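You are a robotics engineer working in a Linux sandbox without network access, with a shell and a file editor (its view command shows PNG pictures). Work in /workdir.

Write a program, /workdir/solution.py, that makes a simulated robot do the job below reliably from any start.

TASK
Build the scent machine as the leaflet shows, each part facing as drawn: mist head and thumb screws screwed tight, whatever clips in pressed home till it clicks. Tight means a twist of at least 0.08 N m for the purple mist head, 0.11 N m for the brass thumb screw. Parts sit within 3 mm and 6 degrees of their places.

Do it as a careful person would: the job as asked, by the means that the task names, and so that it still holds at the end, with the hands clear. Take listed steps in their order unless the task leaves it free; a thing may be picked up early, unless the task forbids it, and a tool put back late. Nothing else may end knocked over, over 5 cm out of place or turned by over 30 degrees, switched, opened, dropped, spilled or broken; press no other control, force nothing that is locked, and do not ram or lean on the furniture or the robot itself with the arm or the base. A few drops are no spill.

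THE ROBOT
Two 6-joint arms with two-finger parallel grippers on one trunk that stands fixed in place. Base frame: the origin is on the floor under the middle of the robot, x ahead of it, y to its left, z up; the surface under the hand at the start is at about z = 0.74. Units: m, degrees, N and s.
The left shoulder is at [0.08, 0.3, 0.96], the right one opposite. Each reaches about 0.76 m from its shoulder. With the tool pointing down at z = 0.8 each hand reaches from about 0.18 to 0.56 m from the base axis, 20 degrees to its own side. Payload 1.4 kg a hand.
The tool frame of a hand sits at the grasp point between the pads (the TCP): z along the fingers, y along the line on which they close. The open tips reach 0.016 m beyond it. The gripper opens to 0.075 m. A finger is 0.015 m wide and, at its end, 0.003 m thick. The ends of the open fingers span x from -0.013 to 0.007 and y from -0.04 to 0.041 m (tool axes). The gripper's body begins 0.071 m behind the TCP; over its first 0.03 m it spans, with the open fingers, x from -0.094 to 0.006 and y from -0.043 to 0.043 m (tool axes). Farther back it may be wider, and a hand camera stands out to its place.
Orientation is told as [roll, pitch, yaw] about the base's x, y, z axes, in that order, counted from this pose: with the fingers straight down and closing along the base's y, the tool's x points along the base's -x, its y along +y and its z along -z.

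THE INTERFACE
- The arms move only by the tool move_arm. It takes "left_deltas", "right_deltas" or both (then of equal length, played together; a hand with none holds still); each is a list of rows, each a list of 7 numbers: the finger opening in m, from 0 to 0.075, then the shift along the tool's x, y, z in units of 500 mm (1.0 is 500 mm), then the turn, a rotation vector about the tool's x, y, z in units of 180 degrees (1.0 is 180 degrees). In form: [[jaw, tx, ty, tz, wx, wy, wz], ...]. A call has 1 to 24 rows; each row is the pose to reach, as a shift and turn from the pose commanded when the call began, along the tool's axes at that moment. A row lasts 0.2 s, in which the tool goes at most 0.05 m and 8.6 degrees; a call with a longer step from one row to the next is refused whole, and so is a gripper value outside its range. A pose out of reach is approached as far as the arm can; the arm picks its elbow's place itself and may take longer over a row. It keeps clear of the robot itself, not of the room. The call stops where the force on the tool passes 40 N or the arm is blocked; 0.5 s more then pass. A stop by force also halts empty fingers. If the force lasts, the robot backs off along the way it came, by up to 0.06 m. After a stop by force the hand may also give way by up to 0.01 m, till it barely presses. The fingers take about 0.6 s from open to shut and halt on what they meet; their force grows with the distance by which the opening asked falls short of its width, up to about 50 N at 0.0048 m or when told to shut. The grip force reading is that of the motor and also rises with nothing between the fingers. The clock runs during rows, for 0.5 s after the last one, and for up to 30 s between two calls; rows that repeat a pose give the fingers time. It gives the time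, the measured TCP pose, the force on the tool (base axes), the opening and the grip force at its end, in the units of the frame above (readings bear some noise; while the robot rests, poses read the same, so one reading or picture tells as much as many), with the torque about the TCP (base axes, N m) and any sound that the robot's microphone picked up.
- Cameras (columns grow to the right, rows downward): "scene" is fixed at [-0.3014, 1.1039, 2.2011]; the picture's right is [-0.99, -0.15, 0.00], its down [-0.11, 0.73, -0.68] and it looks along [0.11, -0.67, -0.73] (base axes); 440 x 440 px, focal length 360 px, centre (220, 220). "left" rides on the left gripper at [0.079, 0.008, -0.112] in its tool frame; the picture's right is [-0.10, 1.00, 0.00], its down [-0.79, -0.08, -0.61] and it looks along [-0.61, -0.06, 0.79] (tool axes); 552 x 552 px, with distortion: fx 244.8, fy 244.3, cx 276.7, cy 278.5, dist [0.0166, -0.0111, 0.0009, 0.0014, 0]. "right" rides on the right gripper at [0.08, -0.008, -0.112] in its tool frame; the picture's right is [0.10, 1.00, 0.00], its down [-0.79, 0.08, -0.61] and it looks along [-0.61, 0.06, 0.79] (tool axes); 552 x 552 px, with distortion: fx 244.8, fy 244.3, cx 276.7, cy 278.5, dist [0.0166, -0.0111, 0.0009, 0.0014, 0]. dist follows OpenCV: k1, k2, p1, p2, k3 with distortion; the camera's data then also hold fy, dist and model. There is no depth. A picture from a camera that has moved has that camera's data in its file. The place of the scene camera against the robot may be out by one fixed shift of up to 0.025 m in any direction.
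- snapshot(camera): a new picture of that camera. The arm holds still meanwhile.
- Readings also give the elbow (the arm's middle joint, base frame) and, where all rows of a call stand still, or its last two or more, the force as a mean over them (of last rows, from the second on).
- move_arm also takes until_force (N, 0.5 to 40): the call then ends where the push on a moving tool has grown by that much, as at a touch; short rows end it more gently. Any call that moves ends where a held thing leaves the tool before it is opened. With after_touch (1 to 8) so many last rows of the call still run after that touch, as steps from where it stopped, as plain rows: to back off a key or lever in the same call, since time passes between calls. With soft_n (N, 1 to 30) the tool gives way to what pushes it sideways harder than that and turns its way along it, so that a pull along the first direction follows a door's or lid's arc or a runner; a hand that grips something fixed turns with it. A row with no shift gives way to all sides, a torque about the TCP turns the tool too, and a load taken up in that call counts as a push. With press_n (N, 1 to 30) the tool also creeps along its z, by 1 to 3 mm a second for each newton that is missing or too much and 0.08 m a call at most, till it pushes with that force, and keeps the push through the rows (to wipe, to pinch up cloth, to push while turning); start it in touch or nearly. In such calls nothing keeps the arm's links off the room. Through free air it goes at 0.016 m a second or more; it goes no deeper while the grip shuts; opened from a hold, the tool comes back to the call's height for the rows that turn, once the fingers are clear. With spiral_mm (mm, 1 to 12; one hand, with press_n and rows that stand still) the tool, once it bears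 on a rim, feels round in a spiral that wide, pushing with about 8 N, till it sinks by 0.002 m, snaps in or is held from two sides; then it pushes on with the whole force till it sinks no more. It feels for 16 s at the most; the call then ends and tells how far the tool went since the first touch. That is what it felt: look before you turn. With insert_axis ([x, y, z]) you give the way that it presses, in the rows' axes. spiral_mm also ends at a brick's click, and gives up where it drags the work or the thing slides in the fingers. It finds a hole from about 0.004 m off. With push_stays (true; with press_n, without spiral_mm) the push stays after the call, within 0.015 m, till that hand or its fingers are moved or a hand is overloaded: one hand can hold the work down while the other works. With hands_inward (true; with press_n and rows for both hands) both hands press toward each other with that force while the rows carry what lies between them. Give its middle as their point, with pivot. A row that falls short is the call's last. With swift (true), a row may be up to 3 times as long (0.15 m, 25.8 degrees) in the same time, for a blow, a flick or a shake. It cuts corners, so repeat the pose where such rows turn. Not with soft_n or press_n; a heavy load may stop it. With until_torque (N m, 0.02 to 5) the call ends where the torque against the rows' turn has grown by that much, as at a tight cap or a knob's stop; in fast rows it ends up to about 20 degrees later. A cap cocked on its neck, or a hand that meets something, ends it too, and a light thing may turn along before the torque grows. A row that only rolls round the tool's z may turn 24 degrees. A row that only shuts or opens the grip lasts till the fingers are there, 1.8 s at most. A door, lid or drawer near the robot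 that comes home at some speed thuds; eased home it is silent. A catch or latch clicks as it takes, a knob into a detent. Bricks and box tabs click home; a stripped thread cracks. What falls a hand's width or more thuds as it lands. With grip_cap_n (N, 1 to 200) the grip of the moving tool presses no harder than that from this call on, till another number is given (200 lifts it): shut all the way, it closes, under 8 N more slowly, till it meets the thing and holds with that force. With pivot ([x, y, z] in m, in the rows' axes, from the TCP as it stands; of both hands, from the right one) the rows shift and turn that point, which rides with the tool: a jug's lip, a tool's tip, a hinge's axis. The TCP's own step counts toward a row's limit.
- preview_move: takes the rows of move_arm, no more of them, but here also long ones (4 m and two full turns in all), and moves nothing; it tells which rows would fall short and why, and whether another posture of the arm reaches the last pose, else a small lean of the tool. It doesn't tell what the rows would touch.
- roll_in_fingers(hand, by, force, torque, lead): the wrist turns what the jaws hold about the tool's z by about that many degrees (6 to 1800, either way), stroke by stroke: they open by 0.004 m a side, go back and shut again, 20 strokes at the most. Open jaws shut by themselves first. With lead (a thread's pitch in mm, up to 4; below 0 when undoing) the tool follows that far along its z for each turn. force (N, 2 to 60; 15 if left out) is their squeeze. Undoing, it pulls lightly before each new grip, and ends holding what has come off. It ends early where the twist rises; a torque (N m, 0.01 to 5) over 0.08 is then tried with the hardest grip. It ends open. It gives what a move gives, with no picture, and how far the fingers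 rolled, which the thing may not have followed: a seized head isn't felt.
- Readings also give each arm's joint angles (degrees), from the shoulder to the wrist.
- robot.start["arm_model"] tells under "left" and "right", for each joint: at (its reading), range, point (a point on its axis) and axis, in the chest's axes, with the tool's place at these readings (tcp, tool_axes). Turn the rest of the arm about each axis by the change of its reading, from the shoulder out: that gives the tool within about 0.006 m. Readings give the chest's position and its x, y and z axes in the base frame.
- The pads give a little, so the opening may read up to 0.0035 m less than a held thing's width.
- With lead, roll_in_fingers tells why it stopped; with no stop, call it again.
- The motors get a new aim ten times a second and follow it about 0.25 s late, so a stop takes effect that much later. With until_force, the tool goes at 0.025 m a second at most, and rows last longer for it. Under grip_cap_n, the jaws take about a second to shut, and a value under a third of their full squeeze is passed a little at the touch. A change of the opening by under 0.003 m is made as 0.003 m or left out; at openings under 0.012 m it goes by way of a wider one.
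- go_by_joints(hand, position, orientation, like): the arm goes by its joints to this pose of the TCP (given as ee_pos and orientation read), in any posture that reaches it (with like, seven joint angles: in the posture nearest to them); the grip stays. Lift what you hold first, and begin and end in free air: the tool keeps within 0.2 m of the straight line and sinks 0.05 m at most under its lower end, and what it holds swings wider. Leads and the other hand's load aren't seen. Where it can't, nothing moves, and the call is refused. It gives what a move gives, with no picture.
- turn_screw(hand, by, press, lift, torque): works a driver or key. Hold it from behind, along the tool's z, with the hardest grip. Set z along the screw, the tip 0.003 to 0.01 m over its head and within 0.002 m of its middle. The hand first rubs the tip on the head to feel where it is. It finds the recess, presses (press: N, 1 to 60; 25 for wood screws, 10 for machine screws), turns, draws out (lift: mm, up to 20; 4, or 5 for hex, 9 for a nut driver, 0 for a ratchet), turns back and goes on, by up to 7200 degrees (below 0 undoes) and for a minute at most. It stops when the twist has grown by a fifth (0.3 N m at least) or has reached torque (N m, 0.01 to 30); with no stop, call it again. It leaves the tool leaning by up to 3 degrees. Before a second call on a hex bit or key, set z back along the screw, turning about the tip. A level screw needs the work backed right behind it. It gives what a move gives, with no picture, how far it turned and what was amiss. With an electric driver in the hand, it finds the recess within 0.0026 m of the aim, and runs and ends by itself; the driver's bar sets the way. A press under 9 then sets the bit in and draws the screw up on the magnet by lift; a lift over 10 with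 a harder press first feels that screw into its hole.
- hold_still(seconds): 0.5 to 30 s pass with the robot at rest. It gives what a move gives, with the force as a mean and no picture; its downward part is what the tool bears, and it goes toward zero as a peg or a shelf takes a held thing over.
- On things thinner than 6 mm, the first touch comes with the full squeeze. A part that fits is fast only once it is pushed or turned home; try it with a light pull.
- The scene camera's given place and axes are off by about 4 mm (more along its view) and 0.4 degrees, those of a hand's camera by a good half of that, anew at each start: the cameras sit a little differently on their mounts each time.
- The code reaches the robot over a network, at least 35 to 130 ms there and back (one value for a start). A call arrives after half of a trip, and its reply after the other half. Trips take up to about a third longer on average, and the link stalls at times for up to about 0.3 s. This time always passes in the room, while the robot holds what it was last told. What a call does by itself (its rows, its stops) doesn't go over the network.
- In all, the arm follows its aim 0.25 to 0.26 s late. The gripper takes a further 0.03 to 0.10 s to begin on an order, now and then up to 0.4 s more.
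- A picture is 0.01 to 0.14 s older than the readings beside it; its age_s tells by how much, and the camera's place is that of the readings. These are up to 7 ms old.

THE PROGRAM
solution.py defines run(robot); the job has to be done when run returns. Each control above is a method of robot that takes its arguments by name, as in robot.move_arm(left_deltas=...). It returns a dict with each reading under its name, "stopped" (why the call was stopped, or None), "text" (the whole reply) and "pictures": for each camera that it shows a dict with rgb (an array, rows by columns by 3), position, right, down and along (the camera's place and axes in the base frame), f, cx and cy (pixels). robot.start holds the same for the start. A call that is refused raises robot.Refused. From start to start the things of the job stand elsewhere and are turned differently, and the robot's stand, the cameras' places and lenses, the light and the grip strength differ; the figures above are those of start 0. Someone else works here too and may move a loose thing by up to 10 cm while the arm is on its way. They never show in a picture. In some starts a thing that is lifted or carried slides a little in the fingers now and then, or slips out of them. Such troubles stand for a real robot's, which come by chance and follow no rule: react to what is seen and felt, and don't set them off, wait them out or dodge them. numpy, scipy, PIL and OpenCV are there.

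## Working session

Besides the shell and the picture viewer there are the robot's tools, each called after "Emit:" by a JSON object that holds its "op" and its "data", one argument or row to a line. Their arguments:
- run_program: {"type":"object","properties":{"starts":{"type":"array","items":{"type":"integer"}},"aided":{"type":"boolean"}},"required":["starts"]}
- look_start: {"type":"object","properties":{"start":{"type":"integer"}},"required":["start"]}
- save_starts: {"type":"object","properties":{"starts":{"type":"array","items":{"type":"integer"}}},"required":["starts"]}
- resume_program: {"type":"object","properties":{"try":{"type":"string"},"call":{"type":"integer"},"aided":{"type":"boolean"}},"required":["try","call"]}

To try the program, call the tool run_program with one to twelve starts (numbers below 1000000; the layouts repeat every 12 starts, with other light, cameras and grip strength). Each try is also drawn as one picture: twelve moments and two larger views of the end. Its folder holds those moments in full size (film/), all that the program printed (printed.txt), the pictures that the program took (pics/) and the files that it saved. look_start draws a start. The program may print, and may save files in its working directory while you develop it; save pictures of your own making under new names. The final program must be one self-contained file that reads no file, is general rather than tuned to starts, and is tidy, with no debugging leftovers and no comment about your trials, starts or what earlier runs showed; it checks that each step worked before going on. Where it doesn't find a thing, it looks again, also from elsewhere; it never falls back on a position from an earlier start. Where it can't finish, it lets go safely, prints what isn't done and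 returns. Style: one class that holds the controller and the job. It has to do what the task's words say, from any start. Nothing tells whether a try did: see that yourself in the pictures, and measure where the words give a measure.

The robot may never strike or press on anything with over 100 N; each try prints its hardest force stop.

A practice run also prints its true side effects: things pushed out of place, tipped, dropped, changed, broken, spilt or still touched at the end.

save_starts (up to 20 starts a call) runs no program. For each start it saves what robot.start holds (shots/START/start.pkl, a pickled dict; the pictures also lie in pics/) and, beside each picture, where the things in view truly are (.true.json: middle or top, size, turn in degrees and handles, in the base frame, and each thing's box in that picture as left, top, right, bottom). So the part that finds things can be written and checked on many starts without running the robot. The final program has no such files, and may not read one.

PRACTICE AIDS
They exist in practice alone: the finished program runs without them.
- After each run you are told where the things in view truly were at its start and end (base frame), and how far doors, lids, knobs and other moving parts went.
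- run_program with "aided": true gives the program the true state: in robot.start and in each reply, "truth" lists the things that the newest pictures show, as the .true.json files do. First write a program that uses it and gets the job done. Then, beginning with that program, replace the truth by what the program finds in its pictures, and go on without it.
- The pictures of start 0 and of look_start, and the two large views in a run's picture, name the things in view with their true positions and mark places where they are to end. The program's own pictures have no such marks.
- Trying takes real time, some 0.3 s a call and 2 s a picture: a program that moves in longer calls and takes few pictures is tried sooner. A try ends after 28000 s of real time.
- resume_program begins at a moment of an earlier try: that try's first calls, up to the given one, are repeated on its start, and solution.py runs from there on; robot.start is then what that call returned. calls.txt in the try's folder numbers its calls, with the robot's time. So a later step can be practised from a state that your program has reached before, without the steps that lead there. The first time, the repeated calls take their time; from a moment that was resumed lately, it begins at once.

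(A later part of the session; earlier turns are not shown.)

View /workdir/pics/m.png

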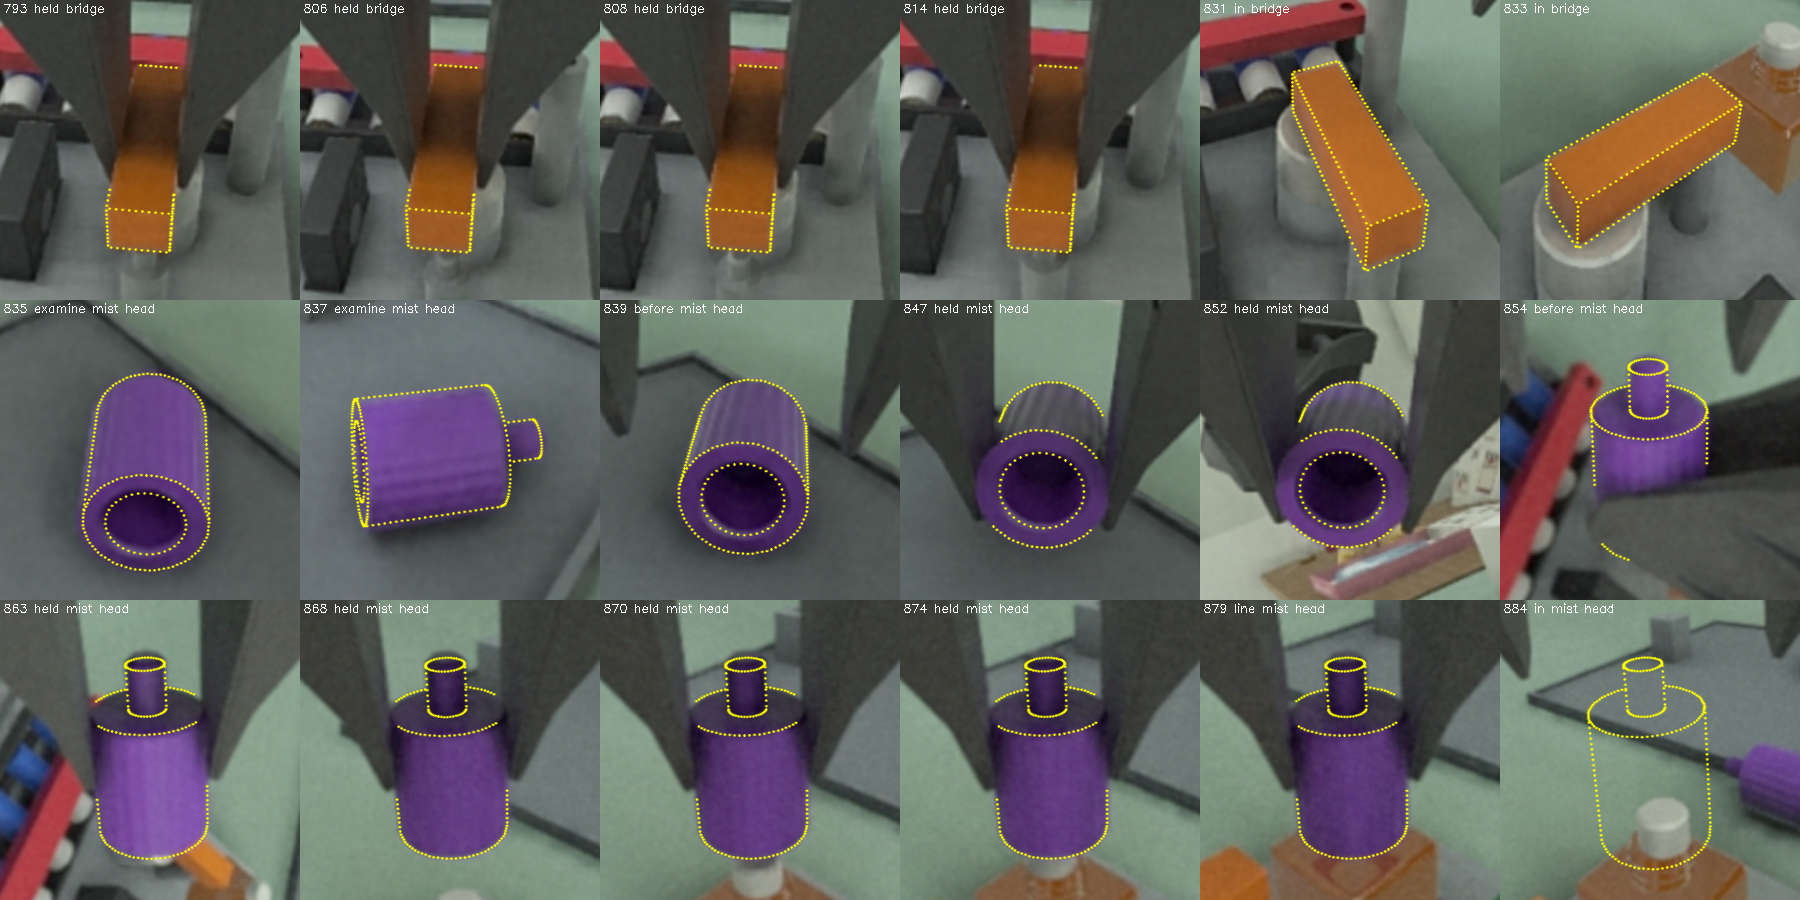

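```bash
cd /workdir; awk '/^#875 /,/^#886 /' runs/057_start105/log.txt | grep -v '  held' | cut -c1-150; echo; awk '/^#946 /,/^#956 /' runs/057_start105/log.txt | grep -v '  held'| cut -c1-150; sed -n '879,884p' runs/057_start105/calls.txt | cut -c1-900; ls runs/057_start105/pics | grep png | sed -n 1,3p; ls runs/057_start105
```

```text
#875 t1394 move_arm l {'left_deltas': 2} F[0.3, -2.2, -0.7] w28.6 g50 
#876 t1395 move_arm l {'left_deltas': 2} F[-5.1, 8.3, -0.4] w28.6 g49 
#877 t1396 move_arm l {'left_deltas': 2} F[5.0, -4.9, 0.4] w28.6 g50 
#878 t1398 move_arm l {'left_deltas': 6} F[1.8, -0.8, 5.8] w28.6 g50 
  bear 7 [-3.51  4.03 -8.87  1.04  1.06  0.02]
  lift [-1.88  1.33  3.32]
  snap #879 left
  in line mist head [-1.88  1.33  3.32  0.44  0.52  0.08]
#880 t1399 go_by_joints l {} F[-6.2, 7.8, -1.2] w28.6 g49 
#881 t1400 move_arm l {'left_deltas': 2} F[1.3, -1.9, -0.2] w38.8 g0 
#882 t1402 move_arm l {'left_deltas': 5} F[1.7, -1.9, 0.2] w38.8 g0 
#883 t1404 move_arm l {'left_deltas': 5} F[1.4, -1.0, 0.5] w74.8 g0 
  snap #884 left
  register 3 0.66 348.54 [ 0.34  0.86  3.35 -0.51  0.29  0.1 ]
#885 t1406 move_arm l {'left_deltas': 9} F[-1.7, 1.5, 0.4] w74.8 g0 
  snap #886 left
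  register 3 0.71 417.46 [ 0.81  0.63  2.81 -0.56  0.38  0.08]
  is_in mist head 0.26 0.21 [-0.73  1.24 14.28 -1.46 -1.62  0.  ]
  TROUBLE the mist head does not sit in its place 
#887 t1408 go_by_joints l {} F[0.1, -0.9, 0.7] w74.8 g0 
#888 t1409 move_arm l {'left_deltas': 2} F[0.4, -0.4, -0.3] w74.8 g0 
#889 t1410 move_arm l {'left_deltas': 5} F[6.2, -4.6, 0.4] w74.8 g0 
#890 t1411 go_by_joints r {} F[-0.4, 0.1, 0.1] w40.5 g0 
#891 t1412 move_arm l {'left_deltas': 3} F[-1.3, 1.6, -0.3] w74.8 g0 
  snap #892 left
  register 3 0.73 377.31 [-1.93 -2.14  2.83 -0.58  0.36 -0.29]
#893 t1416 move_arm l {'left_deltas': 13} F[1.8, -0.2, -0.1] w74.8 g0 
  snap #894 left
  register 3 0.73 477.97 [ 0.65  1.29  3.52 -0.52  0.41  0.12]
  is_in mist head 0.26 0.23 [ 1.97  0.23  4.1  10.66 -0.8   0.  ]
#895 t1421 move_arm l {'left_deltas': 20} F[2.0, -0.1, 0.5] w74.8 g0 
#896 t1425 move_arm r {'right_deltas': 16} F[-0.1, 0.4, 0.5] w75.1 g0 
  snap #897 right
  anchor right 0.69 454.16 [ 0.24  3.69  3.02 -0.93 -0.26  0.07]
  by machine 0.74 [ 0.58  6.96  4.09 -0.19 -0.31 -0.09]
#898 t1429 move_arm r {'right_deltas': 13} F[1.6, 0.4, 0.6] w75.1 g0 
  snap #899 right
  anchor right 0.65 1012.42 [-1.03 -0.09  1.07 -0.06  0.01  0.11]
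  by machine 0.72 [-1.52  4.09  2.66  0.25  0.27 -0.12]
  examine mist head 0.18 0.18 [-1.97  3.54  1.53  4.82 -3.64 -0.18]
    anew None
  vote 0.70874983
  spot mist head [ 472. -240.    7.] 1 (([ 470.97, -233.98,   14.87]), 0.62, 0.84)
#900 t1431 move_arm r {'right_deltas': 5} F[1.4, 1.2, 0.0] w75.1 g0 
  snap #901 right
  anchor right 0.80 1434.62 [-0.48  1.46 -0.53 -0.19 -0.06  0.34]
#902 t1435 move_arm r {'right_deltas': 15} F[-1.7, 0.6, -0.1] w75.1 g0 
  snap #903 right
  anchor right 0.84 914.99 [0.04 0.84 0.17 0.14 0.05 0.14]
  examine mist head 1.13 0.67 [-0.67  3.24  0.2  -1.62 -0.27  0.42]
    anew (1.17, 0.7, ([  -1.36,    2.7 ,    0.61, -178.73,    6.18,   -1.11]))
  plan mist head 7.27  right 1 30.00 [  6.63   0.   -15.69] tilts 14.91 100.00 z 64.00 [inf, 28.8, inf, 20.3, 13.0, 7.3]
  raised [ True  True  True]
#904 t1443 move_arm r {'right_deltas': 17} F[-2.3, -1.0, 2.5] w45.9 g0 
  snap #905 right
  anchor right 0.74 1140.34 [ 0.32 -0.53  0.52 -0.07  0.02  0.08]
  before mist head 1.14 0.65 [ 0.74 -0.08 -1.41  0.27 -2.5   3.15]
#906 t1444 move_arm r {'right_deltas': 2} F[4.4, 1.9, -0.9] w45.9 g0 
#907 t1445 move_arm r {'right_deltas': 3} F[4.3, 1.7, -1.3] w45.9 g0 
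#908 t1446 move_arm r {'right_deltas': 3} F[-1.9, 0.2, 3.2] w45.9 g0 
#909 t1447 move_arm r {'right_deltas': 2} F[-1.2, 0.7, 3.1] w45.9 g0 
#910 t1448 move_arm r {'right_deltas': 1} F[-4.7, -1.8, 6.5] w45.9 g0 
#911 t1449 move_arm r {'right_deltas': 1} F[-0.6, 1.4, 7.1] w45.9 g0 
  settled [ 0.43  0.23  2.61  0.02 -0.07  0.16]
#912 t1455 move_arm r {'right_deltas': 2, 'grip_cap_n': 45} F[0.4, 0.7, 6.8] w29.9 g51 
#913 t1457 move_arm r {'right_deltas': 8} F[-1.7, -0.1, -5.0] w28.6 g50 
  rose 25 15.69
  snap #914 right
  HELD mist head  0.95 [-0.53 -0.03  0.53  0.06 -1.51  0.29]
  handover 3.13 [460.  50. 150.] [ 0.24  0.66 -0.71] [ 0.24 -0.78 -0.59] 30.00
#915 t1462 move_arm r {'right_deltas': 22} F[1.1, 0.7, -0.3] w28.2 g50 
#916 t1465 move_arm l {'left_deltas': 11} F[-0.7, -0.3, 0.5] w43.9 g0 
#917 t1468 move_arm r {'right_deltas': 12} F[-2.2, -1.8, -0.2] w28.2 g51 
  snap #918 right
#919 t1469 move_arm r {'right_deltas': 2} F[-2.6, -1.9, -1.8] w28.2 g50 
  snap #920 right
#921 t1470 move_arm r {'right_deltas': 2} F[0.8, 0.8, 1.5] w28.2 g50 
  HELD mist head slid 0.93 [-0.9   0.14  1.06  0.13  6.22 -0.51]
#922 t1473 move_arm l {'left_deltas': 10} F[3.7, 0.7, 0.7] w43.9 g0 
  snap #923 left
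  before mist head 0.98 0.57 [-0.58 -9.58 -1.74  1.27 -2.54  1.49]
#924 t1475 move_arm l {'left_deltas': 5} F[0.0, 0.3, 0.3] w43.9 g0 
#925 t1476 move_arm l {'left_deltas': 4} F[-4.4, 0.9, 1.3] w43.9 g0 
#926 t1477 move_arm l {'left_deltas': 2} F[-1.6, 0.7, -0.4] w43.9 g0 
  settled [-0.49 -0.29  1.15  0.24 -0.06 -0.1 ]
#927 t1478 move_arm l {'left_deltas': 2, 'grip_cap_n': 45} F[-0.5, 1.4, 0.0] w28.9 g50 
#928 t1480 move_arm r {'right_deltas': 2} F[0.0, -0.4, 0.8] w40.5 g0 
#929 t1481 move_arm r {'right_deltas': 5} F[2.4, 1.3, -0.5] w40.5 g0 
#930 t1484 move_arm r {'right_deltas': 12} F[3.2, 1.2, 1.1] w40.5 g0 
#931 t1488 move_arm r {'right_deltas': 16} F[1.6, 0.3, 0.4] w40.5 g0 
  snap #932 left
  HELD mist head  1.20 [-0.38 -0.08 -0.33  0.58 -0.04 -0.25]
#933 t1492 move_arm l {'left_deltas': 19} F[-0.1, -0.9, -0.4] w28.9 g50 
  snap #934 left
  register 5 0.73 610.96 [ 0.31  0.03  3.15 -0.41  0.28 -0.06]
  HELD mist head  1.13 [-0.57 -0.06 -0.2   0.31  1.23 -0.23]
#935 t1494 move_arm l {'left_deltas': 4} F[-1.9, 3.5, 0.6] w28.9 g50 
  snap #936 left
  register 1 0.75 642.57 [ 0.85  0.87 -0.12 -0.2  -0.    0.13]
  HELD mist head  1.20 [-0.77 -0.1   0.25  0.37  2.75 -0.18]
#937 t1495 move_arm l {'left_deltas': 2} F[2.2, -2.2, -1.3] w28.9 g50 
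#938 t1496 move_arm l {'left_deltas': 1} F[-0.5, -1.1, -0.6] w28.9 g50 
#939 t1497 move_arm l {'left_deltas': 1} F[-0.3, 1.6, 0.7] w28.9 g50 
#940 t1498 move_arm l {'left_deltas': 1} F[-2.5, 1.0, 0.0] w28.9 g50 
#941 t1499 move_arm l {'left_deltas': 2} F[3.4, -4.7, 0.6] w28.9 g50 
  settled [ 0.8  -1.27  4.89 -0.34 -0.15  0.2 ]
  snap #942 left
  register 1 0.75 581.35 [-0.23 -0.16  0.18  0.   -0.04  0.08]
  HELD mist head  1.20 [-0.92 -0.1   0.52  0.39  2.97 -0.11]
#943 t1500 move_arm l {'left_deltas': 2} F[-3.6, 3.2, -0.3] w28.9 g50 
#944 t1501 move_arm l {'left_deltas': 1} F[0.1, -0.6, -0.7] w28.9 g51 
#945 t1502 move_arm l {'left_deltas': 1} F[1.6, -2.6, 0.1] w28.9 g50 
  settled [-0.17 -0.27 -1.42  0.08  0.19  0.05]
  TRUE(ch) mist head [65.61 23.15 88.  ] yaw -105 tilt 0.0
#946 t1502 move_arm l {'left_deltas': 2} F[1.4, -2.1, -0.3] w28.9 g50 
#947 t1503 move_arm l {'left_deltas': 2} F[-1.0, 0.7, 0.7] w28.9 g50 
#948 t1504 move_arm l {'left_deltas': 2} F[0.2, 0.6, 1.5] w28.9 g50 
#949 t1506 move_arm l {'left_deltas': 6} F[0.0, -0.2, 5.4] w28.9 g50 
  bear 7 [-3.5   2.83 -8.19  0.96  1.05 -0.01]
  lift [-3.18  1.38  5.44]
  snap #950 left
  in line mist head [-3.18  1.38  5.44  0.64  0.77 -0.05]
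#951 t1507 go_by_joints l {} F[-5.3, 5.5, 0.5] w28.9 g50 
#952 t1508 move_arm l {'left_deltas': 2} F[0.2, -1.1, 0.8] w37.7 g0 
#953 t1510 move_arm l {'left_deltas': 5} F[2.4, -2.2, -0.2] w37.7 g0 
#954 t1512 move_arm l {'left_deltas': 4} F[-2.0, 1.6, -0.7] w74.8 g0 
  snap #955 left
  register 3 0.64 326.58 [-1.53 -0.76  2.62 -0.34  0.4   0.  ]
#956 t1514 move_arm l {'left_deltas': 9} F[-2.0, 1.1, 0.0] w74.8 g0 
  snap #957 left
  register 3 0.56 402.19 [-0.06 -2.31 -1.71 -1.58  0.75  0.07]
  is_in mist head 0.19 0.19 [ 0.56 -0.58  9.9  -1.63  1.46  0.  ]
  TROUBLE the mist head does not sit in its place 
#958 t1516 go_by_joints l {} F[0.6, -0.9, -0.7] w74.8 g0 
#959 t1517 move_arm l {'left_deltas': 2} F[0.3, -0.1, -0.3] w74.8 g0 
#960 t1518 move_arm l {'left_deltas': 5} F[7.5, -6.7, 0.1] w74.8 g0 
#961 t1519 go_by_joints r {} F[0.3, -0.5, 0.0] w40.5 g0 
#962 t1520 move_arm l {'left_deltas': 3} F[-0.9, 1.3, -0.5] w74.8 g0 
  snap #963 left
  register 3 0.72 403.32 [ 0.05  1.18  2.69 -0.58  0.33 -0.37]
#964 t1524 move_arm l {'left_deltas': 13} F[0.3, -0.6, -0.2] w74.8 g0 
  snap #965 left
  register 3 0.73 488.53 [ 0.64  1.07  3.63 -0.49  0.39  0.11]
  is_in mist head 0.19 0.19 [ 0.09  0.81 -0.41  3.05  2.64  0.  ]
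#966 t1529 move_arm l {'left_deltas': 20} F[0.1, 1.9, 0.6] w74.8 g0 
#967 t1533 move_arm r {'right_deltas': 15} F[0.4, 0.9, 0.7] w75.1 g0 
  snap #968 right
  anchor right 0.59 1119.14 [-0.71 -0.42  0.58 -0.57 -0.11  0.02]
  by machine 0.79 [-0.72  3.18  1.09 -0.16  0.09 -0.19]
#969 t1536 move_arm r {'right_deltas': 13} F[0.3, -1.0, 0.8] w75.1 g0 
  snap #970 right
  anchor right 0.56 1381.65 [ 1.23 -4.28 -1.5  -0.88  0.07  0.16]
  by machine 0.81 [ 0.99 -1.65 -1.32 -0.49  0.05  0.08]
  examine mist head 0.14 0.14 [-0.72 -4.35  0.52 -2.38  2.03 -0.52]
    anew None
  vote 0.20363495
  spot mist head [652.  44.  43.] 0 None
  vote 0.2019368
  spot mist head [684.  68.  31.] 0 None
  vote 0.18975772
  spot mist head [712.  96.  18.] 0 None
  vote 0.1724315
  spot mist head [740. 116.   7.] 0 None
  vote 0.15008783
  spot mist head [652.  64.  43.] 0 None
  vote 0.13698034
  spot mist head [712. 116.  18.] 0 None
  vote 0.1256579
  spot mist head [684.  88.  31.] 0 None
  vote 0.1254984
  spot mist head [740. 144.   7.] 0 None
#971 t1539 move_arm r {'right_deltas': 9} F[0.3, 0.5, -1.0] w75.1 g0 
  snap #972 right
  anchor right 0.64 811.33 [ 0.41 -0.93 -1.85 -1.2   0.07  0.02]
#973 t1545 move_arm r {'right_deltas': 24} F[1.9, 0.0, -0.2] w75.1 g0 
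#974 t1546 move_arm r {'right_deltas': 1} F[0.8, -0.4, -0.4] w75.1 g0 
  snap #975 right
  anchor right 0.59 691.67 [-0.94 -1.96  1.62 -0.59 -0.45  0.45]
#976 t1551 move_arm r {'right_deltas': 22} F[0.7, -0.8, 1.1] w75.1 g0 
  snap #977 right
  anchor right 0.58 1311.33 [ 0.    1.24  1.57 -0.58 -0.21 -0.34]
#978 t1555 move_arm r {'right_deltas': 20} F[0.5, 0.0, 0.0] w75.1 g0 
  snap #979 right
  anchor right 0.76 489.82 [-0.61 -1.    1.2  -0.14  0.02  0.17]
#980 t1557 move_arm r {'right_deltas': 6} F[0.8, -1.1, 0.2] w75.1 g0 
  snap #981 right
  anchor right 0.65 799.38 [ 0.39 -3.42 -0.33  0.12 -0.41  0.42]
#982 t1559 move_arm r {'right_deltas': 5} F[-0.8, 0.5, 0.5] w75.1 g0 
  snap #983 right
  anchor right 0.58 765.51 [ 1.96 -2.82  0.23  0.29  0.1   0.22]
  vote 0.63313955
  spot mist head [732. 108.  18.] 1 (([743.48, 133.99,  14.52]), 0.71, 0.67)
  vote 0.63313955
  spot mist head [732. 108.  18.] 1 (([737.71, 126.11,  15.89]), 0.58, 0.72)
  vote 0.63060856
  spot mist head [716.  80.  31.] 1 (([737.9 , 125.06,  16.19]), 0.58, 0.7)
  vote 0.63313955
  spot mist head [732. 108.  18.] 1 (([749.42, 112.1 ,  17.67]), 0.71, 0.54)
#984 t1565 move_arm r {'right_deltas': 16} F[0.2, 0.5, 0.8] w75.1 g0 
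  snap #985 right
  anchor right 0.53 1255.11 [-0.65  2.68 -2.03 -0.67 -0.94 -0.84]
#986 t1569 move_arm r {'right_deltas': 18} F[4.1, 1.7, 0.4] w75.1 g0 
  snap #987 right
  anchor right 0.57 299.14 [-1.01 -2.03  2.8  -0.46  0.68  0.4 ]
#988 t1572 move_arm r {'right_deltas': 11} F[-2.2, -1.6, -0.1] w75.1 g0 
  snap #989 right
  anchor right 0.58 784.57 [ 0.49  1.47 -0.88 -0.82  0.04 -0.25]
#990 t1576 move_arm r {'right_deltas': 15} F[-0.2, 0.4, -0.4] w75.1 g0 
  snap #991 right
  anchor right 0.48 715.49 [-2.87 -0.48  4.33 -0.47  0.44 -0.67]
#992 t1580 move_arm r {'right_deltas': 17} F[-0.2, -0.4, 0.5] w75.1 g0 
  snap #993 right
  anchor right 0.37 750.32 [ 1.47 -2.53 -0.49  0.32  0.39  0.22]
  tray fittings tray (0.8976178746969483, 489.15198072727924, ([-2.88,  9.64,  0.6 , -0.41, -0.29, -0.75]))
#994 t1584 move_arm r {'right_deltas': 16} F[-0.2, 0.1, -0.7] w75.1 g0 
  snap #995 right
  anchor right 0.58 713.08 [-1.95 -0.44 -0.36  0.27 -0.32 -0.02]
#996 t1586 move_arm r {'right_deltas': 9} F[0.6, -0.1, -2.0] w75.1 g0 
  snap #997 right
  anchor right 0.61 1219.59 [ 3.76 -0.84 -1.84  0.11 -0.21 -0.03]
#998 t1588 move_arm r {'right_deltas': 7} F[-3.0, 0.9, -0.5] w75.1 g0 
  snap #999 right
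  anchor right 0.47 1223.57 [-1.65 -2.78 -0.61  0.58 -0.53 -0.32]
#1000 t1594 move_arm r {'right_deltas': 24} F[-7.5, -2.5, 0.7] w75.1 g0 
#1001 t1595 move_arm r {'right_deltas': 5} F[0.4, -0.1, 1.2] w75.1 g0 
  snap #1002 right
  anchor right 0.64 830.65 [-2.07 -0.03  2.94  0.04  0.05  0.9 ]
#1003 t1598 move_arm r {'right_deltas': 9} F[0.6, 0.3, -0.8] w75.1 g0 
  snap #1004 right
  anchor right 0.51 831.15 [-0.84  1.21  4.98  0.1   0.38  0.7 ]
#1005 t1603 move_arm r {'right_deltas': 24} F[-4.4, 3.2, -0.5] w75.1 g0 
#1006 t1605 move_arm r {'right_deltas': 5} F[-0.6, 1.4, -0.2] w75.1 g0 
  snap #1007 right
  anchor right 0.40 1658.07 [-2.34 -0.21 -0.38  0.25 -0.99 -0.81]
  tray fittings tray (0.7846990976149057, 1479.0688113951392, ([-4.31,  5.24, -0.87, -1.01,  0.15, -0.98]))
#1008 t1611 move_arm r {'right_deltas': 24} F[-1.6, 0.3, 0.1] w75.1 g0 
#1009 t1612 move_arm r {'right_deltas': 1} F[-2.0, -0.4, -0.2] w75.1 g0 
  snap #1010 right
  anchor right 0.33 546.81 [ 0.48 -0.18 -0.13 -0.67 -0.02  0.03]
  tray fittings tray (0.8932001794447998, 531.9956345192747, ([-3.4 ,  7.41,  0.35, -0.27,  0.07, -0.98]))
#1011 t1615 move_arm r {'right_deltas': 12} F[0.5, -0.8, 0.1] w75.1 g0 
  snap #1012 right
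  anchor right 0.50 1206.41 [-0.43 -1.18 -0.41  0.25 -0.83 -0.14]
#1013 t1618 move_arm r {'right_deltas': 13} F[-8.5, 3.3, -0.1] w75.1 g0 
  snap #1014 right
  anchor right 0.41 572.01 [ 2.09  0.28  0.15 -0.35 -0.3   0.07]
  tray fittings tray (0.6122426021981306, 569.1523317217877, ([-4.59,  1.8 ,  1.25,  0.5 ,  0.36, -0.72]))
#1015 t1624 move_arm r {'right_deltas': 24} F[-0.3, 0.5, 1.0] w75.1 g0 
#1016 t1625 move_arm r {'right_deltas': 2} F[0.1, -0.8, 0.0] w75.1 g0 
  snap #1017 right
  anchor right 0.30 164.94 [ 0.09  0.41  0.52 -0.03 -0.05 -0.03]
#1018 t1628 move_arm r {'right_deltas': 13} F[1.5, -0.4, 0.1] w75.1 g0 
#1019 t1633 move_arm l {'left_deltas': 20} F[0.1, 0.4, 0.0] w74.8 g0 
  snap #1020 left
  anchor left 0.73 616.09 [-0.52 -0.86  2.29  0.53  0.18  0.3 ]
#1021 t1634 move_arm l {'left_deltas': 5} F[-2.8, 1.4, -0.8] w74.8 g0 
  snap #1022 left
  anchor left 0.67 676.78 [-1.04  0.03  1.86  0.42 -0.42  0.13]
#1023 t1638 move_arm l {'left_deltas': 13} F[-2.0, 1.1, -1.0] w74.8 g0 
  snap #1024 left
  anchor left 0.64 795.17 [-1.25  0.65  5.73  0.38  0.    0.32]
#1025 t1641 move_arm l {'left_deltas': 13} F[1.2, 0.1, -0.1] w74.8 g0 
  snap #1026 left
  anchor left 0.62 985.89 [ 0.07  0.29  0.56 -0.23  0.36  0.16]
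#1027 t1646 move_arm l {'left_deltas': 22} F[-0.7, 0.8, 0.7] w74.8 g0 
  snap #1028 left
  anchor left 0.75 704.43 [-1.54 -0.58  1.1  -0.02 -0.18 -0.05]
#1029 t1649 move_arm l {'left_deltas': 8} F[-3.0, -0.3, -1.3] w74.8 g0 
  snap #1030 left
  anchor left 0.66 654.33 [ 0.32  1.41  1.17 -0.18 -0.41  0.22]
#1031 t1651 move_arm l {'left_deltas': 10} F[1.5, 0.5, -0.3] w74.8 g0 
  snap #1032 left
  anchor left 0.70 1180.64 [-0.38 -1.41  0.92 -0.52  0.07 -0.03]
#1033 t1656 move_arm l {'left_deltas': 18} F[-0.4, 0.3, -0.2] w74.8 g0 
  snap #1034 left
  anchor left 0.85 584.70 [-0.72 -0.47  0.16 -0.11 -0.01  0.09]
#1035 t1660 move_arm l {'left_deltas': 20} F[0.4, 0.8, 0.4] w74.8 g0 
< truncated lines 278-4792 >
... 0.63)
  vote 0.16302247
  spot mist head [656.  96.  43.] 5 (([750.9 , 119.72,  15.26]), 0.49, 0.54)
  TROUBLE the mist head is not to be found 
#3168 t5975 go_by_joints l {} F[-0.4, 0.0, 0.0] w74.8 g0 
#3169 t5976 go_by_joints r {} F[1.0, -0.5, -0.3] w75.1 g0 
#3170 t5977 move_arm r {'right_deltas': 2} F[0.5, -0.6, 0.2] w75.1 g0 
#3171 t5978 move_arm r {'right_deltas': 5} F[-3.6, 4.1, -0.4] w75.1 g0 
#3172 t5982 move_arm r {'right_deltas': 18} F[-0.3, -0.2, 0.3] w75.1 g0 
  snap #3173 right
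  anchor right 0.70 438.37 [ 0.09  3.83  2.91 -0.96  0.15  0.11]
#3174 t5988 move_arm r {'right_deltas': 24} F[0.7, 1.3, -0.4] w75.1 g0 
  snap #3175 right
  anchor right 0.60 1040.00 [ 1.05  0.1   0.42 -0.79  0.03 -0.09]
#3176 t5993 move_arm r {'right_deltas': 20} F[-1.8, 0.0, -0.3] w75.1 g0 
  snap #3177 right
  anchor right 0.69 710.02 [-0.83  0.2   1.2  -0.48  0.04  0.21]
#3178 t5996 move_arm r {'right_deltas': 13} F[0.5, 0.4, 0.7] w75.1 g0 
  snap #3179 right
  anchor right 0.50 775.72 [-0.59 -1.97  2.68 -0.33  0.26 -0.12]
#3180 t5998 move_arm r {'right_deltas': 7} F[-5.0, 0.1, 0.8] w75.1 g0 
  snap #3181 right
  anchor right 0.62 753.30 [ 2.24 -3.14  1.9   0.1  -0.12  0.66]
#3182 t6001 move_arm r {'right_deltas': 11} F[0.3, -0.7, 1.4] w75.1 g0 
  snap #3183 right
  anchor right 0.60 713.47 [-2.07 -2.38  0.08  0.21 -0.34 -0.15]
#3184 t6004 move_arm r {'right_deltas': 9} F[0.4, -1.0, -1.1] w75.1 g0 
  snap #3185 right
  anchor right 0.47 1105.81 [ 0.47  2.88 -4.29 -0.1  -1.04 -0.92]
#3186 t6009 move_arm r {'right_deltas': 24} F[-0.4, -0.2, 0.7] w75.1 g0 
#3187 t6010 move_arm r {'right_deltas': 4} F[-1.1, -0.4, -0.1] w75.1 g0 
  snap #3188 right
  anchor right 0.45 1470.90 [ 2.92 -0.44  0.79 -0.65  0.49 -0.08]
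  tray fittings tray (0.7408520276388251, 1412.763597114021, ([-3.31, 10.19,  1.44, -0.11,  0.17, -0.93]))
#3189 t6012 move_arm r {'right_deltas': 5} F[-1.9, -0.8, 0.0] w75.1 g0 
  snap #3190 right
  anchor right 0.64 840.93 [-1.67  0.    2.7   0.06  0.11  0.68]
#3191 t6015 move_arm r {'right_deltas': 10} F[1.0, 0.2, 0.0] w75.1 g0 
  snap #3192 right
  anchor right 0.56 1078.49 [-0.89 -2.23  1.96 -0.17 -0.08  0.28]
#3193 t6020 move_arm r {'right_deltas': 20} F[-1.7, -0.1, 0.3] w75.1 g0 
  snap #3194 right
  anchor right 0.37 1747.72 [-2.01  0.26 -2.71  0.51 -1.27 -0.1 ]
  tray fittings tray (0.817735370533858, 1513.1703187730195, ([-5.01,  5.73, -0.41, -0.77,  0.13, -1.05]))
#3195 t6023 move_arm r {'right_deltas': 13} F[-1.3, 0.3, 0.5] w75.1 g0 
  snap #3196 right
  anchor right 0.43 531.71 [ 1.81 -1.82  1.36 -0.08  0.65 -0.  ]
  tray fittings tray (0.8785811172054897, 522.7917679859861, ([-4.11,  7.45,  0.51, -0.6 ,  0.37, -0.95]))
#3197 t6026 move_arm r {'right_deltas': 9} F[0.2, -0.9, -0.3] w75.1 g0 
  snap #3198 right
  anchor right 0.49 1312.29 [-2.59 -1.2   2.64 -0.02 -0.46 -0.43]
#3199 t6028 move_arm r {'right_deltas': 7} F[0.3, -2.0, -0.4] w75.1 g0 
  snap #3200 right
  anchor right 0.50 1346.84 [-1.64 -6.73 -0.54  0.79 -0.52 -0.57]
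#3201 t6034 move_arm r {'right_deltas': 23} F[0.8, -0.8, -0.5] w75.1 g0 
  snap #3202 right
  anchor right 0.31 179.85 [-0.43 -0.93  0.38 -0.1   0.06  0.03]
#3203 t6037 move_arm r {'right_deltas': 13} F[1.1, -0.4, 1.6] w75.1 g0 
#3204 t6042 move_arm l {'left_deltas': 20} F[0.0, 0.8, -0.8] w74.8 g0 
  snap #3205 left
  anchor left 0.72 618.88 [-0.67 -1.05  2.1   0.56  0.11  0.25]
#3206 t6043 move_arm l {'left_deltas': 6} F[-0.5, 0.2, 0.7] w74.8 g0 
  snap #3207 left
  anchor left 0.64 643.35 [-1.11  0.83  0.3   0.11 -0.27  0.2 ]
#3208 t6049 move_arm l {'left_deltas': 24} F[-0.1, 0.2, 0.3] w74.8 g0 
#3209 t6050 move_arm l {'left_deltas': 2} F[0.8, -0.3, 0.0] w74.8 g0 
  snap #3210 left
  anchor left 0.59 285.26 [-0.53  0.23  0.1  -0.15  0.11  0.  ]
#3211 t6053 move_arm l {'left_deltas': 12} F[0.5, 0.0, 1.2] w74.8 g0 
  snap #3212 left
  anchor left 0.61 1134.16 [-0.41 -1.34  1.96 -0.42  0.43  0.28]
#3213 t6058 move_arm l {'left_deltas': 24} F[0.0, -0.7, 0.8] w74.8 g0 
#3214 t6059 move_arm l {'left_deltas': 1} F[-0.3, -0.1, 0.5] w74.8 g0 
  snap #3215 left
  anchor left 0.76 703.23 [-1.39 -0.19  0.8  -0.11 -0.16 -0.  ]
#3216 t6063 move_arm l {'left_deltas': 15} F[0.9, -0.2, 1.3] w74.8 g0 
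  snap #3217 left
  anchor left 0.15 1.00 [-0.   -0.45  0.19 -0.07  0.01  0.02]
#3218 t6066 move_arm l {'left_deltas': 10} F[1.9, 0.1, 0.3] w74.8 g0 
  snap #3219 left
  anchor left 0.69 1179.05 [-0.43 -1.08  0.65 -0.42  0.05 -0.07]
#3220 t6068 move_arm l {'left_deltas': 7} F[-2.7, -1.3, 0.8] w74.8 g0 
  snap #3221 left
  anchor left 0.63 1372.52 [ 0.07 -0.07  0.55 -0.43  0.36  0.22]
#3222 t6071 move_arm l {'left_deltas': 13} F[5.1, 0.5, 0.5] w74.8 g0 
  snap #3223 left
  anchor left 0.65 104.58 [-0.37 -0.39 -0.34 -0.11  0.08 -0.15]
#3224 t6075 move_arm l {'left_deltas': 17} F[3.8, -0.4, -0.6] w74.8 g0 
  snap #3225 left
  anchor left 0.73 14.56 [-0.42  0.4   0.13  0.02  0.02  0.  ]
#3226 t6077 move_arm l {'left_deltas': 6} F[-1.9, -0.4, 0.4] w74.8 g0 
  snap #3227 left
  anchor left 0.57 241.88 [-0.15  1.16 -0.01  0.06  0.   -0.2 ]
#3228 t6083 move_arm l {'left_deltas': 24} F[0.7, -0.8, 0.4] w74.8 g0 
#3229 t6084 move_arm l {'left_deltas': 4} F[0.9, 0.8, 0.2] w74.8 g0 
  snap #3230 left
  anchor left 0.57 446.96 [-1.24  2.96 -0.04 -0.64 -0.59  0.04]
  vote 0.35729864
  spot mist head [744. 128.   7.] 2 (([735.53, 121.31,  16.81]), 0.7, 0.61)
#3231 t6089 move_arm l {'left_deltas': 15} F[2.7, -1.1, 0.5] w74.8 g0 
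  snap #3232 left
  anchor left 0.00 0.00 [ 0.  0.  0.  0.  0. -0.]
#3233 t6090 move_arm l {'left_deltas': 1} F[2.5, -0.8, -0.7] w74.8 g0 
  snap #3234 left
  anchor left 0.00 0.00 [ 0.  0.  0.  0.  0. -0.]
  examine mist head 0.00 0.00 [0. 0. 0. 0. 0. 0.]
    anew None
  vote 0.23628353
  spot mist head [740. 124.   7.] 4 (([737.81, 123.41,  16.19]), 0.73, 0.6)
  vote 0.21787263
  spot mist head [720. 116.  18.] 4 (([739.13, 127.74,  13.68]), 0.85, 0.46)
  vote 0.16968466
  spot mist head [656.  96.  43.] 5 (([742.13, 123.43,  12.45]), 0.57, 0.49)
  vote 0.16404475
  spot mist head [684. 108.  31.] 5 (([749.41, 120.6 ,  15.03]), 0.69, 0.53)
  vote 0.23628353
  spot mist head [740. 124.   7.] 4 (([738.08, 123.58,  16.07]), 0.73, 0.55)
  vote 0.21787263
  spot mist head [720. 116.  18.] 4 (([753.45, 125.93,  16.19]), 0.83, 0.55)
  vote 0.16968466
  spot mist head [656.  96.  43.] 5 (([735.29, 119.54,  14.34]), 0.54, 0.42)
  vote 0.16404475
  spot mist head [684. 108.  31.] 5 (([754.45, 127.29,  15.58]), 0.74, 0.5)
  vote 0.15616502
  spot mist head [744. 144.   7.] 2 (([743.39, 128.76,  24.03]), 0.58, 0.56)
  vote 0.13146444
  spot mist head [688.  24.  43.] 5 (([708.99,  45.47,  14.7 ]), 0.11, 0.06)
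  vote 0.12630796
  spot mist head [724.  96.  18.] 2 (([739.27, 128.88,  14.62]), 0.82, 0.56)
  vote 0.12175953
  spot mist head [704.  64.  31.] 5 (([717.2 ,  84.9 ,  15.35]), 0.26, 0.22)
  vote 0.08415292
  spot mist head [708.  84.  31.] 4 (([736.54, 121.57,  14.87]), 0.88, 0.4)
  vote 0.083269805
  spot mist head [688.  44.  43.] 5 (([712.56,  53.13,  24.74]), 0.17, 0.06)
  vote 0.08259208
  spot mist head [680. -20.  43.] 5 None
  vote 0.07482001
  spot mist head [720. 136.  18.] 4 (([753.53, 128.52,  13.29]), 0.8, 0.54)
#3235 t6104 move_arm l {'left_deltas': 12} F[0.0, -0.3, -0.1] w74.8 g0 
  snap #3236 left
  anchor left 0.70 735.01 [-1.04 -0.9  -0.44  0.19 -0.32 -0.15]
#3237 t6107 move_arm l {'left_deltas': 9} F[-2.3, 1.4, -0.7] w74.8 g0 
  snap #3238 left
  anchor left 0.50 282.92 [-0.78 -0.12 -1.16 -0.09 -0.16 -0.14]
#3239 t6110 move_arm l {'left_deltas': 11} F[1.3, 0.0, -0.3] w74.8 g0 
  snap #3240 left
  anchor left 0.73 1519.26 [-0.97 -1.16  0.54 -0.29 -0.02 -0.22]
#3241 t6112 move_arm l {'left_deltas': 11} F[-2.0, 1.8, -0.2] w74.8 g0 
  snap #3242 left
  anchor left 0.83 60.00 [-0.49 -0.39 -0.32 -0.06  0.02 -0.01]
#3243 t6116 move_arm l {'left_deltas': 14} F[-0.9, 0.2, 0.5] w74.8 g0 
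  snap #3244 left
  anchor left 0.66 515.75 [-1.01  0.59  0.05  0.03 -0.05 -0.11]
#3245 t6122 move_arm l {'left_deltas': 24} F[-7.6, -4.2, -1.1] w74.8 g0 
#3246 t6123 move_arm l {'left_deltas': 6} F[-0.4, -0.6, 0.7] w74.8 g0 
  snap #3247 left
  anchor left 0.56 1079.18 [-2.47  4.07  0.85 -0.66 -0.42  0.08]
#3248 t6125 move_arm l {'left_deltas': 7} F[0.3, 0.6, -0.6] w74.8 g0 
  snap #3249 left
  anchor left 0.59 1039.50 [-1.35  3.76 -0.4  -0.79 -0.01  0.12]
#3250 t6131 move_arm l {'left_deltas': 23} F[-0.8, 0.0, 0.7] w74.8 g0 
  snap #3251 left
  anchor left 0.00 0.00 [ 0.  0. -0.  0.  0.  0.]
#3252 t6135 move_arm l {'left_deltas': 19} F[-0.4, -0.8, 0.4] w74.8 g0 
  snap #3253 left
  anchor left 0.58 717.02 [-0.16  3.26 -1.14 -0.1  -0.14 -0.48]
#3254 t6137 move_arm l {'left_deltas': 5} F[-2.2, 1.8, -0.5] w74.8 g0 
  snap #3255 left
  anchor left 0.41 321.84 [-0.25  0.13  0.01  0.03  0.55 -0.42]
  tray parts tray (0.3765061741988412, 326.5339580643042, ([-3.83, -1.72, -7.25, -5.32, -1.25,  0.61]))
#3256 t6142 move_arm l {'left_deltas': 18} F[0.4, -0.1, 0.2] w74.8 g0 
#3257 t6147 move_arm r {'right_deltas': 24} F[-0.6, -0.5, -0.9] w75.1 g0 
  snap #3258 right
  anchor right 0.47 505.46 [ 1.43 -0.12  0.04 -0.    0.4   0.16]
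#3259 t6151 move_arm r {'right_deltas': 16} F[0.4, 0.3, 0.4] w75.1 g0 
  snap #3260 right
  anchor right 0.72 359.59 [-1.02 -0.34  0.69 -0.09 -0.07  0.05]
#3261 t6154 move_arm r {'right_deltas': 13} F[2.4, 0.7, -0.2] w75.1 g0 
  snap #3262 right
  anchor right 0.46 1358.31 [ 0.03  1.81  3.34 -0.33  0.58 -0.07]
#3263 t6157 move_arm r {'right_deltas': 11} F[-2.5, -1.0, 1.0] w75.1 g0 
  snap #3264 right
  anchor right 0.51 1146.63 [ 1.45 -2.2  -0.93 -0.72 -0.06 -0.15]
#3265 t6159 move_arm r {'right_deltas': 7} F[2.2, 0.2, 0.0] w75.1 g0 
  snap #3266 right
  anchor right 0.45 1455.61 [ 0.54 -0.32  1.59 -0.41  0.11 -0.57]
#3267 t6163 move_arm r {'right_deltas': 16} F[-0.3, 0.2, -0.5] w75.1 g0 
  snap #3268 right
  anchor right 0.56 1169.10 [ 0.86 -1.78 -1.8   0.7  -0.39  0.43]
#3269 t6166 move_arm r {'right_deltas': 9} F[0.8, -1.2, -0.2] w75.1 g0 
  snap #3270 right
  anchor right 0.50 1600.41 [ 1.1  -2.07  0.2   0.34 -0.4   0.21]
#3271 t6170 move_arm r {'right_deltas': 20} F[-1.9, 0.0, -0.3] w75.1 g0 
  snap #3272 right
  anchor right 0.53 411.45 [ 1.08 -0.03  0.51  0.07  0.26  0.49]
  vote 0.3171233
  spot mist head [740. 124.   7.] 5 (([738.41, 124.15,  15.8 ]), 0.69, 0.67)
  vote 0.3171233
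  spot mist head [740. 124.   7.] 5 (([738.28, 123.7 ,  16.02]), 0.69, 0.66)
  vote 0.2679143
  spot mist head [720. 120.  18.] 5 (([738.73, 126.24,  13.76]), 0.8, 0.61)
  vote 0.19113009
  spot mist head [744. 144.   7.] 3 (([737.52, 123.53,  15.3 ]), 0.74, 0.61)
  vote 0.15853393
  spot mist head [724. 100.  18.] 5 (([738.23, 125.78,  14.73]), 0.8, 0.64)
  vote 0.14063439
  spot mist head [688.  20.  43.] 5 None
  vote 0.14054261
  spot mist head [684. 108.  31.] 5 (([738.6 , 126.18,  14.41]), 0.71, 0.62)
  vote 0.13639872
  spot mist head [708.  60.  31.] 5 None
  vote 0.1341205
  spot mist head [756. 112.   7.] 1 (([738.15, 125.  ,  15.52]), 0.65, 0.77)
  vote 0.12615167
  spot mist head [656.  96.  43.] 5 (([737.75, 122.14,  14.53]), 0.53, 0.5)
  vote 0.10749501
  spot mist head [704. 108.  18.] 5 (([743.55, 127.35,  24.19]), 0.52, 0.52)
  vote 0.10713436
  spot mist head [704.  40.  31.] 5 None
  vote 0.09243775
  spot mist head [688.   0.  43.] 5 None
  vote 0.3171233
  spot mist head [740. 124.   7.] 5 (([738.21, 123.95,  15.82]), 0.68, 0.62)
  vote 0.2679143
  spot mist head [720. 120.  18.] 5 (([738.23, 125.48,  15.13]), 0.8, 0.62)
  vote 0.19113009
  spot mist head [744. 144.   7.] 3 (([737.63, 123.64,  15.32]), 0.74, 0.63)
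  vote 0.15853393
  spot mist head [724. 100.  18.] 5 (([738.31, 125.68,  14.93]), 0.79, 0.64)
  vote 0.14063439
  spot mist head [688.  20.  43.] 5 None
  vote 0.14054261
  spot mist head [684. 108.  31.] 5 (([736.95, 123.42,  15.94]), 0.73, 0.65)
  vote 0.13639872
  spot mist head [708.  60.  31.] 5 None
  vote 0.1341205
  spot mist head [756. 112.   7.] 1 (([737.18, 124.63,  16.25]), 0.66, 0.76)
  vote 0.12615167
  spot mist head [656.  96.  43.] 5 (([688.71, 110.45,  33.3 ]), 0.24, 0.22)
  vote 0.10749501
  spot mist head [704. 108.  18.] 5 (([733.15, 118.05,  28.07]), 0.57, 0.62)
  vote 0.10713436
  spot mist head [704.  40.  31.] 5 None
  vote 0.09892951
  spot mist head [760. 132.   7.] 0 None
#3273 t6192 move_arm r {'right_deltas': 12} F[0.4, -0.5, 0.5] w75.1 g0 
#3274 t6196 move_arm l {'left_deltas': 17} F[-3.5, 1.2, -0.6] w74.8 g0 
  snap #3275 left
  anchor left 0.00 0.00 [ 0. -0.  0. -0.  0.  0.]
#3276 t6197 move_arm l {'left_deltas': 1} F[-2.2, 1.0, 0.5] w74.8 g0 
  snap #3277 left
  anchor left 0.00 0.00 [ 0. -0.  0.  0. -0. -0.]
  examine mist head 0.65 0.65 [ 3.7  -4.06  2.53 -3.96  3.49  2.66]
    anew None
    anew None
  plan mist head inf bold left [] 30.00 [1.5 0.  0. ] tilts 153.33 180.00 z 64.00 [inf, inf, inf, inf]
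  TROUBLE the fingertips cannot get at the mist head 
  EXC Traceback (most recent call last):
  File "/workdir/dev/devrun.py", line 51, in go
    for step in STEPS[max(first,0):last]:s.complete(step)
                                         ~~~~~~~~~~^^^^^^
  File "/workdir/dev/devrun.py", line 47, in complete
    k=[x is step for x in STEPS].index(True);s.save('s%d'%k);s.note('STEP',k,step.kind);super().complete(step);s.note('DONE',k,step.kind)
                                                                                        ~~~~~~~~~~~~~~~~^^^^^^
  File "/workdir/dev/main.py", line 2645, in complete
    raise Trouble("the %s could not be fitted" % step.kind)
main.Trouble: the mist head could not be fitted

#3278 t6204 move_arm l {'left_deltas': 17} F[-0.1, -0.8, -0.1] w74.8 g0 
#3279 t6204 move_arm r {'right_deltas': 1} F[1.7, -0.3, -0.8] w75.1 g0 
RSS 503 MB

#946 t1502 move_arm l {'left_deltas': 2} F[1.4, -2.1, -0.3] w28.9 g50 
#947 t1503 move_arm l {'left_deltas': 2} F[-1.0, 0.7, 0.7] w28.9 g50 
#948 t1504 move_arm l {'left_deltas': 2} F[0.2, 0.6, 1.5] w28.9 g50 
#949 t1506 move_arm l {'left_deltas': 6} F[0.0, -0.2, 5.4] w28.9 g50 
  bear 7 [-3.5   2.83 -8.19  0.96  1.05 -0.01]
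  lift [-3.18  1.38  5.44]
  snap #950 left
  in line mist head [-3.18  1.38  5.44  0.64  0.77 -0.05]
#951 t1507 go_by_joints l {} F[-5.3, 5.5, 0.5] w28.9 g50 
#952 t1508 move_arm l {'left_deltas': 2} F[0.2, -1.1, 0.8] w37.7 g0 
#953 t1510 move_arm l {'left_deltas': 5} F[2.4, -2.2, -0.2] w37.7 g0 
#954 t1512 move_arm l {'left_deltas': 4} F[-2.0, 1.6, -0.7] w74.8 g0 
  snap #955 left
  register 3 0.64 326.58 [-1.53 -0.76  2.62 -0.34  0.4   0.  ]
#956 t1514 move_arm l {'left_deltas': 9} F[-2.0, 1.1, 0.0] w74.8 g0 
879 1398.2 s snapshot
880 1399.2 s go_by_joints
881 1400.4 s move_arm
882 1401.9 s move_arm
883 1403.6 s move_arm
884 1403.7 s snapshot
000_left.png
000_right.png
000_scene.png
c
calls.txt
ck_s0.pkl
ck_s1.pkl
ck_s10.pkl
ck_s11.pkl
ck_s12.pkl
ck_s2.pkl
ck_s3.pkl
ck_s4.pkl
ck_s5.pkl
ck_s6.pkl
ck_s7.pkl
ck_s8.pkl
ck_s9.pkl
ck_stock.pkl
film
film.png
log.txt
pics
printed.txt
solution.py
```

```bash
cd /workdir; python3 dev/lg.py 057_start103 820 1080 'settled|anchor|register|vote|spot|rose|  held|by machine|raised|anew|tray|^#.*stops so far: [0-9]+ *$' | cut -c1-150 | head -50; python3 dev/lg.py 057_start103 820 1015 . 
```

```text
825 is_in bottle 1.04 0.63 [-0.2 1.18 -1.07 2.47 0.53 0.04]
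825 TRUE(ch) bottle [67.4 24.8 27. ] yaw -90 tilt 0.0
825 DONE 8 bottle
825 CHECKPOINT s9 call 825 clock 1386 real 1223 cpu 210
825 STEP 9 pump
829 examine pump 0.85 0.59 [-0.64 -0.35 0.48 -0.57 -0.27 -2.29]
829 plan pump 3.4 right [] 27 [-8.2 0. 15.4] tilts 41.3 40.0 z 29.0 [inf, inf, 3.4, 20.9]
831 before pump 0.61 0.51 [ 2.3 -1. 0.38 -0.5 0.42 0.95]
#835 t1402 r {n2, grip_cap_n: 45} F[4.0, -0.5, -0.4] w25.6 g43
837 HELD pump 0.8 [-0.0 0.1 -1.4 -0.3 -0.3 0.2]
#838 t1406 r {n24} F[0.1, 0.2, 0.6] w0.0 g41 row 8 (right hand): the held thing left the tool
838 behind (0.0, 0.0) [ 3.8 60.9 48.4 32.8 102.4 13.6] [0. 0. 0. 0. 0. 0.]
838 TROUBLE the right hand did not get through its move (row 8 (right hand): the held thing left the tool; the commanded pose is now the measured one)
847 examine pump 0.32 0.23 [ 0.14 -1.02 0.77 -2.63 -0.22 -1.09]
847 plan pump inf bold left [] 27 [1.5 0. 6. ] tilts 88.8 180.0 z 29.0 [inf, inf, inf, inf]
#848 t1425 r {n2, grip_cap_n: 15} F[2.9, -0.7, 0.0] w0.0 g0
859 TROUBLE there was no way to take the pump
867 examine pump 0.20 0.19 [-0.85 -1.48 0.79 -1.81 0.64 -0.75]
871 examine pump 0.87 0.65 [-6.97 -0.15 -0.84 -1.29 1.43 -8.56]
871 plan pump inf bold left [] 27 [1.5 0. 6. ] tilts 87.9 180.0 z 29.0 [inf, inf, inf, inf]
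#872 t1470 r {n2, grip_cap_n: 15} F[-1.5, -0.3, -0.5] w0.0 g1
880 TROUBLE there was no way to take the pump
888 examine pump 0.25 0.23 [-1.5 -0.6 1.63 -2.29 -2.56 1.26]
892 examine pump 0.57 0.39 [-0.47 -0.79 -0.72 0.54 1.96 0.98]
906 examine pump 0.82 0.62 [-0.19 0.7 0.05 -1.77 -2.33 -1.46]
906 plan pump inf bold left [] 27 [1.5 0. 6. ] tilts 87.9 180.0 z 29.0 [inf, inf, inf, inf]
#907 t1536 r {n2, grip_cap_n: 15} F[2.1, -0.7, 1.2] w0.0 g0
915 TROUBLE there was no way to take the pump
923 examine pump 0.29 0.26 [-5.66 4.62 -1.83 0.55 -0.76 2.75]
927 examine pump 0.60 0.43 [-6.78 0.05 1.81 0.16 -0.22 -0.87]
941 examine pump 0.59 0.40 [ 0.21 -0.52 -1.02 -1.7 0.29 -5.3 ]
1011 examine pump 0.67 0.47 [ 0.1 -1.04 -1.09 -2.9 2.23 -5.87]
1011 plan pump 9.7 bold right 1 50 [-1.5 13. -0. ] tilts 46.5 90.0 z 29.0 [inf, inf, inf, 24.7, 9.8]
1013 before pump 0.27 0.22 [-0.76 0.09 -0.85 0.37 0.02 0.7 ]
1013 TROUBLE the pump is not where it was
1021 examine pump 0.48 0.32 [ 1.79 -0.55 -0.38 -0.4 0.27 2.31]
1025 examine pump 0.63 0.44 [ 0.95 -1.49 -0.62 -3.13 2.76 -6.68]
1039 examine pump 0.18 0.13 [-2.51 -0.09 -0.26 5.5 0.31 -9.77]
1043 examine pump 0.99 0.71 [ 1.56 -0.19 -0.91 -1.51 -0.6 -1.67]
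1043 plan pump inf bold left [] 27 [1.5 0. 6. ] tilts 87.0 180.0 z 29.0 [inf, inf, inf, inf]
#1044 t1870 r {n2, grip_cap_n: 15} F[-0.3, -0.3, 0.1] w0.0 g0
1052 TROUBLE there was no way to take the pump
1060 examine pump 0.14 0.14 [-1.04 -2.21 -1.44 1.19 -0.17 0.85]
1064 examine pump 0.81 0.63 [-1.49 -0.46 0.81 -2.03 -2.4 -0.26]
1064 plan pump inf bold left [] 27 [1.5 0. 6. ] tilts 87.3 180.0 z 29.0 [inf, inf, inf, inf]
#1065 t1908 r {n2, grip_cap_n: 15} F[0.9, 0.7, 0.2] w0.0 g0
1076 TROUBLE there was no way to take the pump
```

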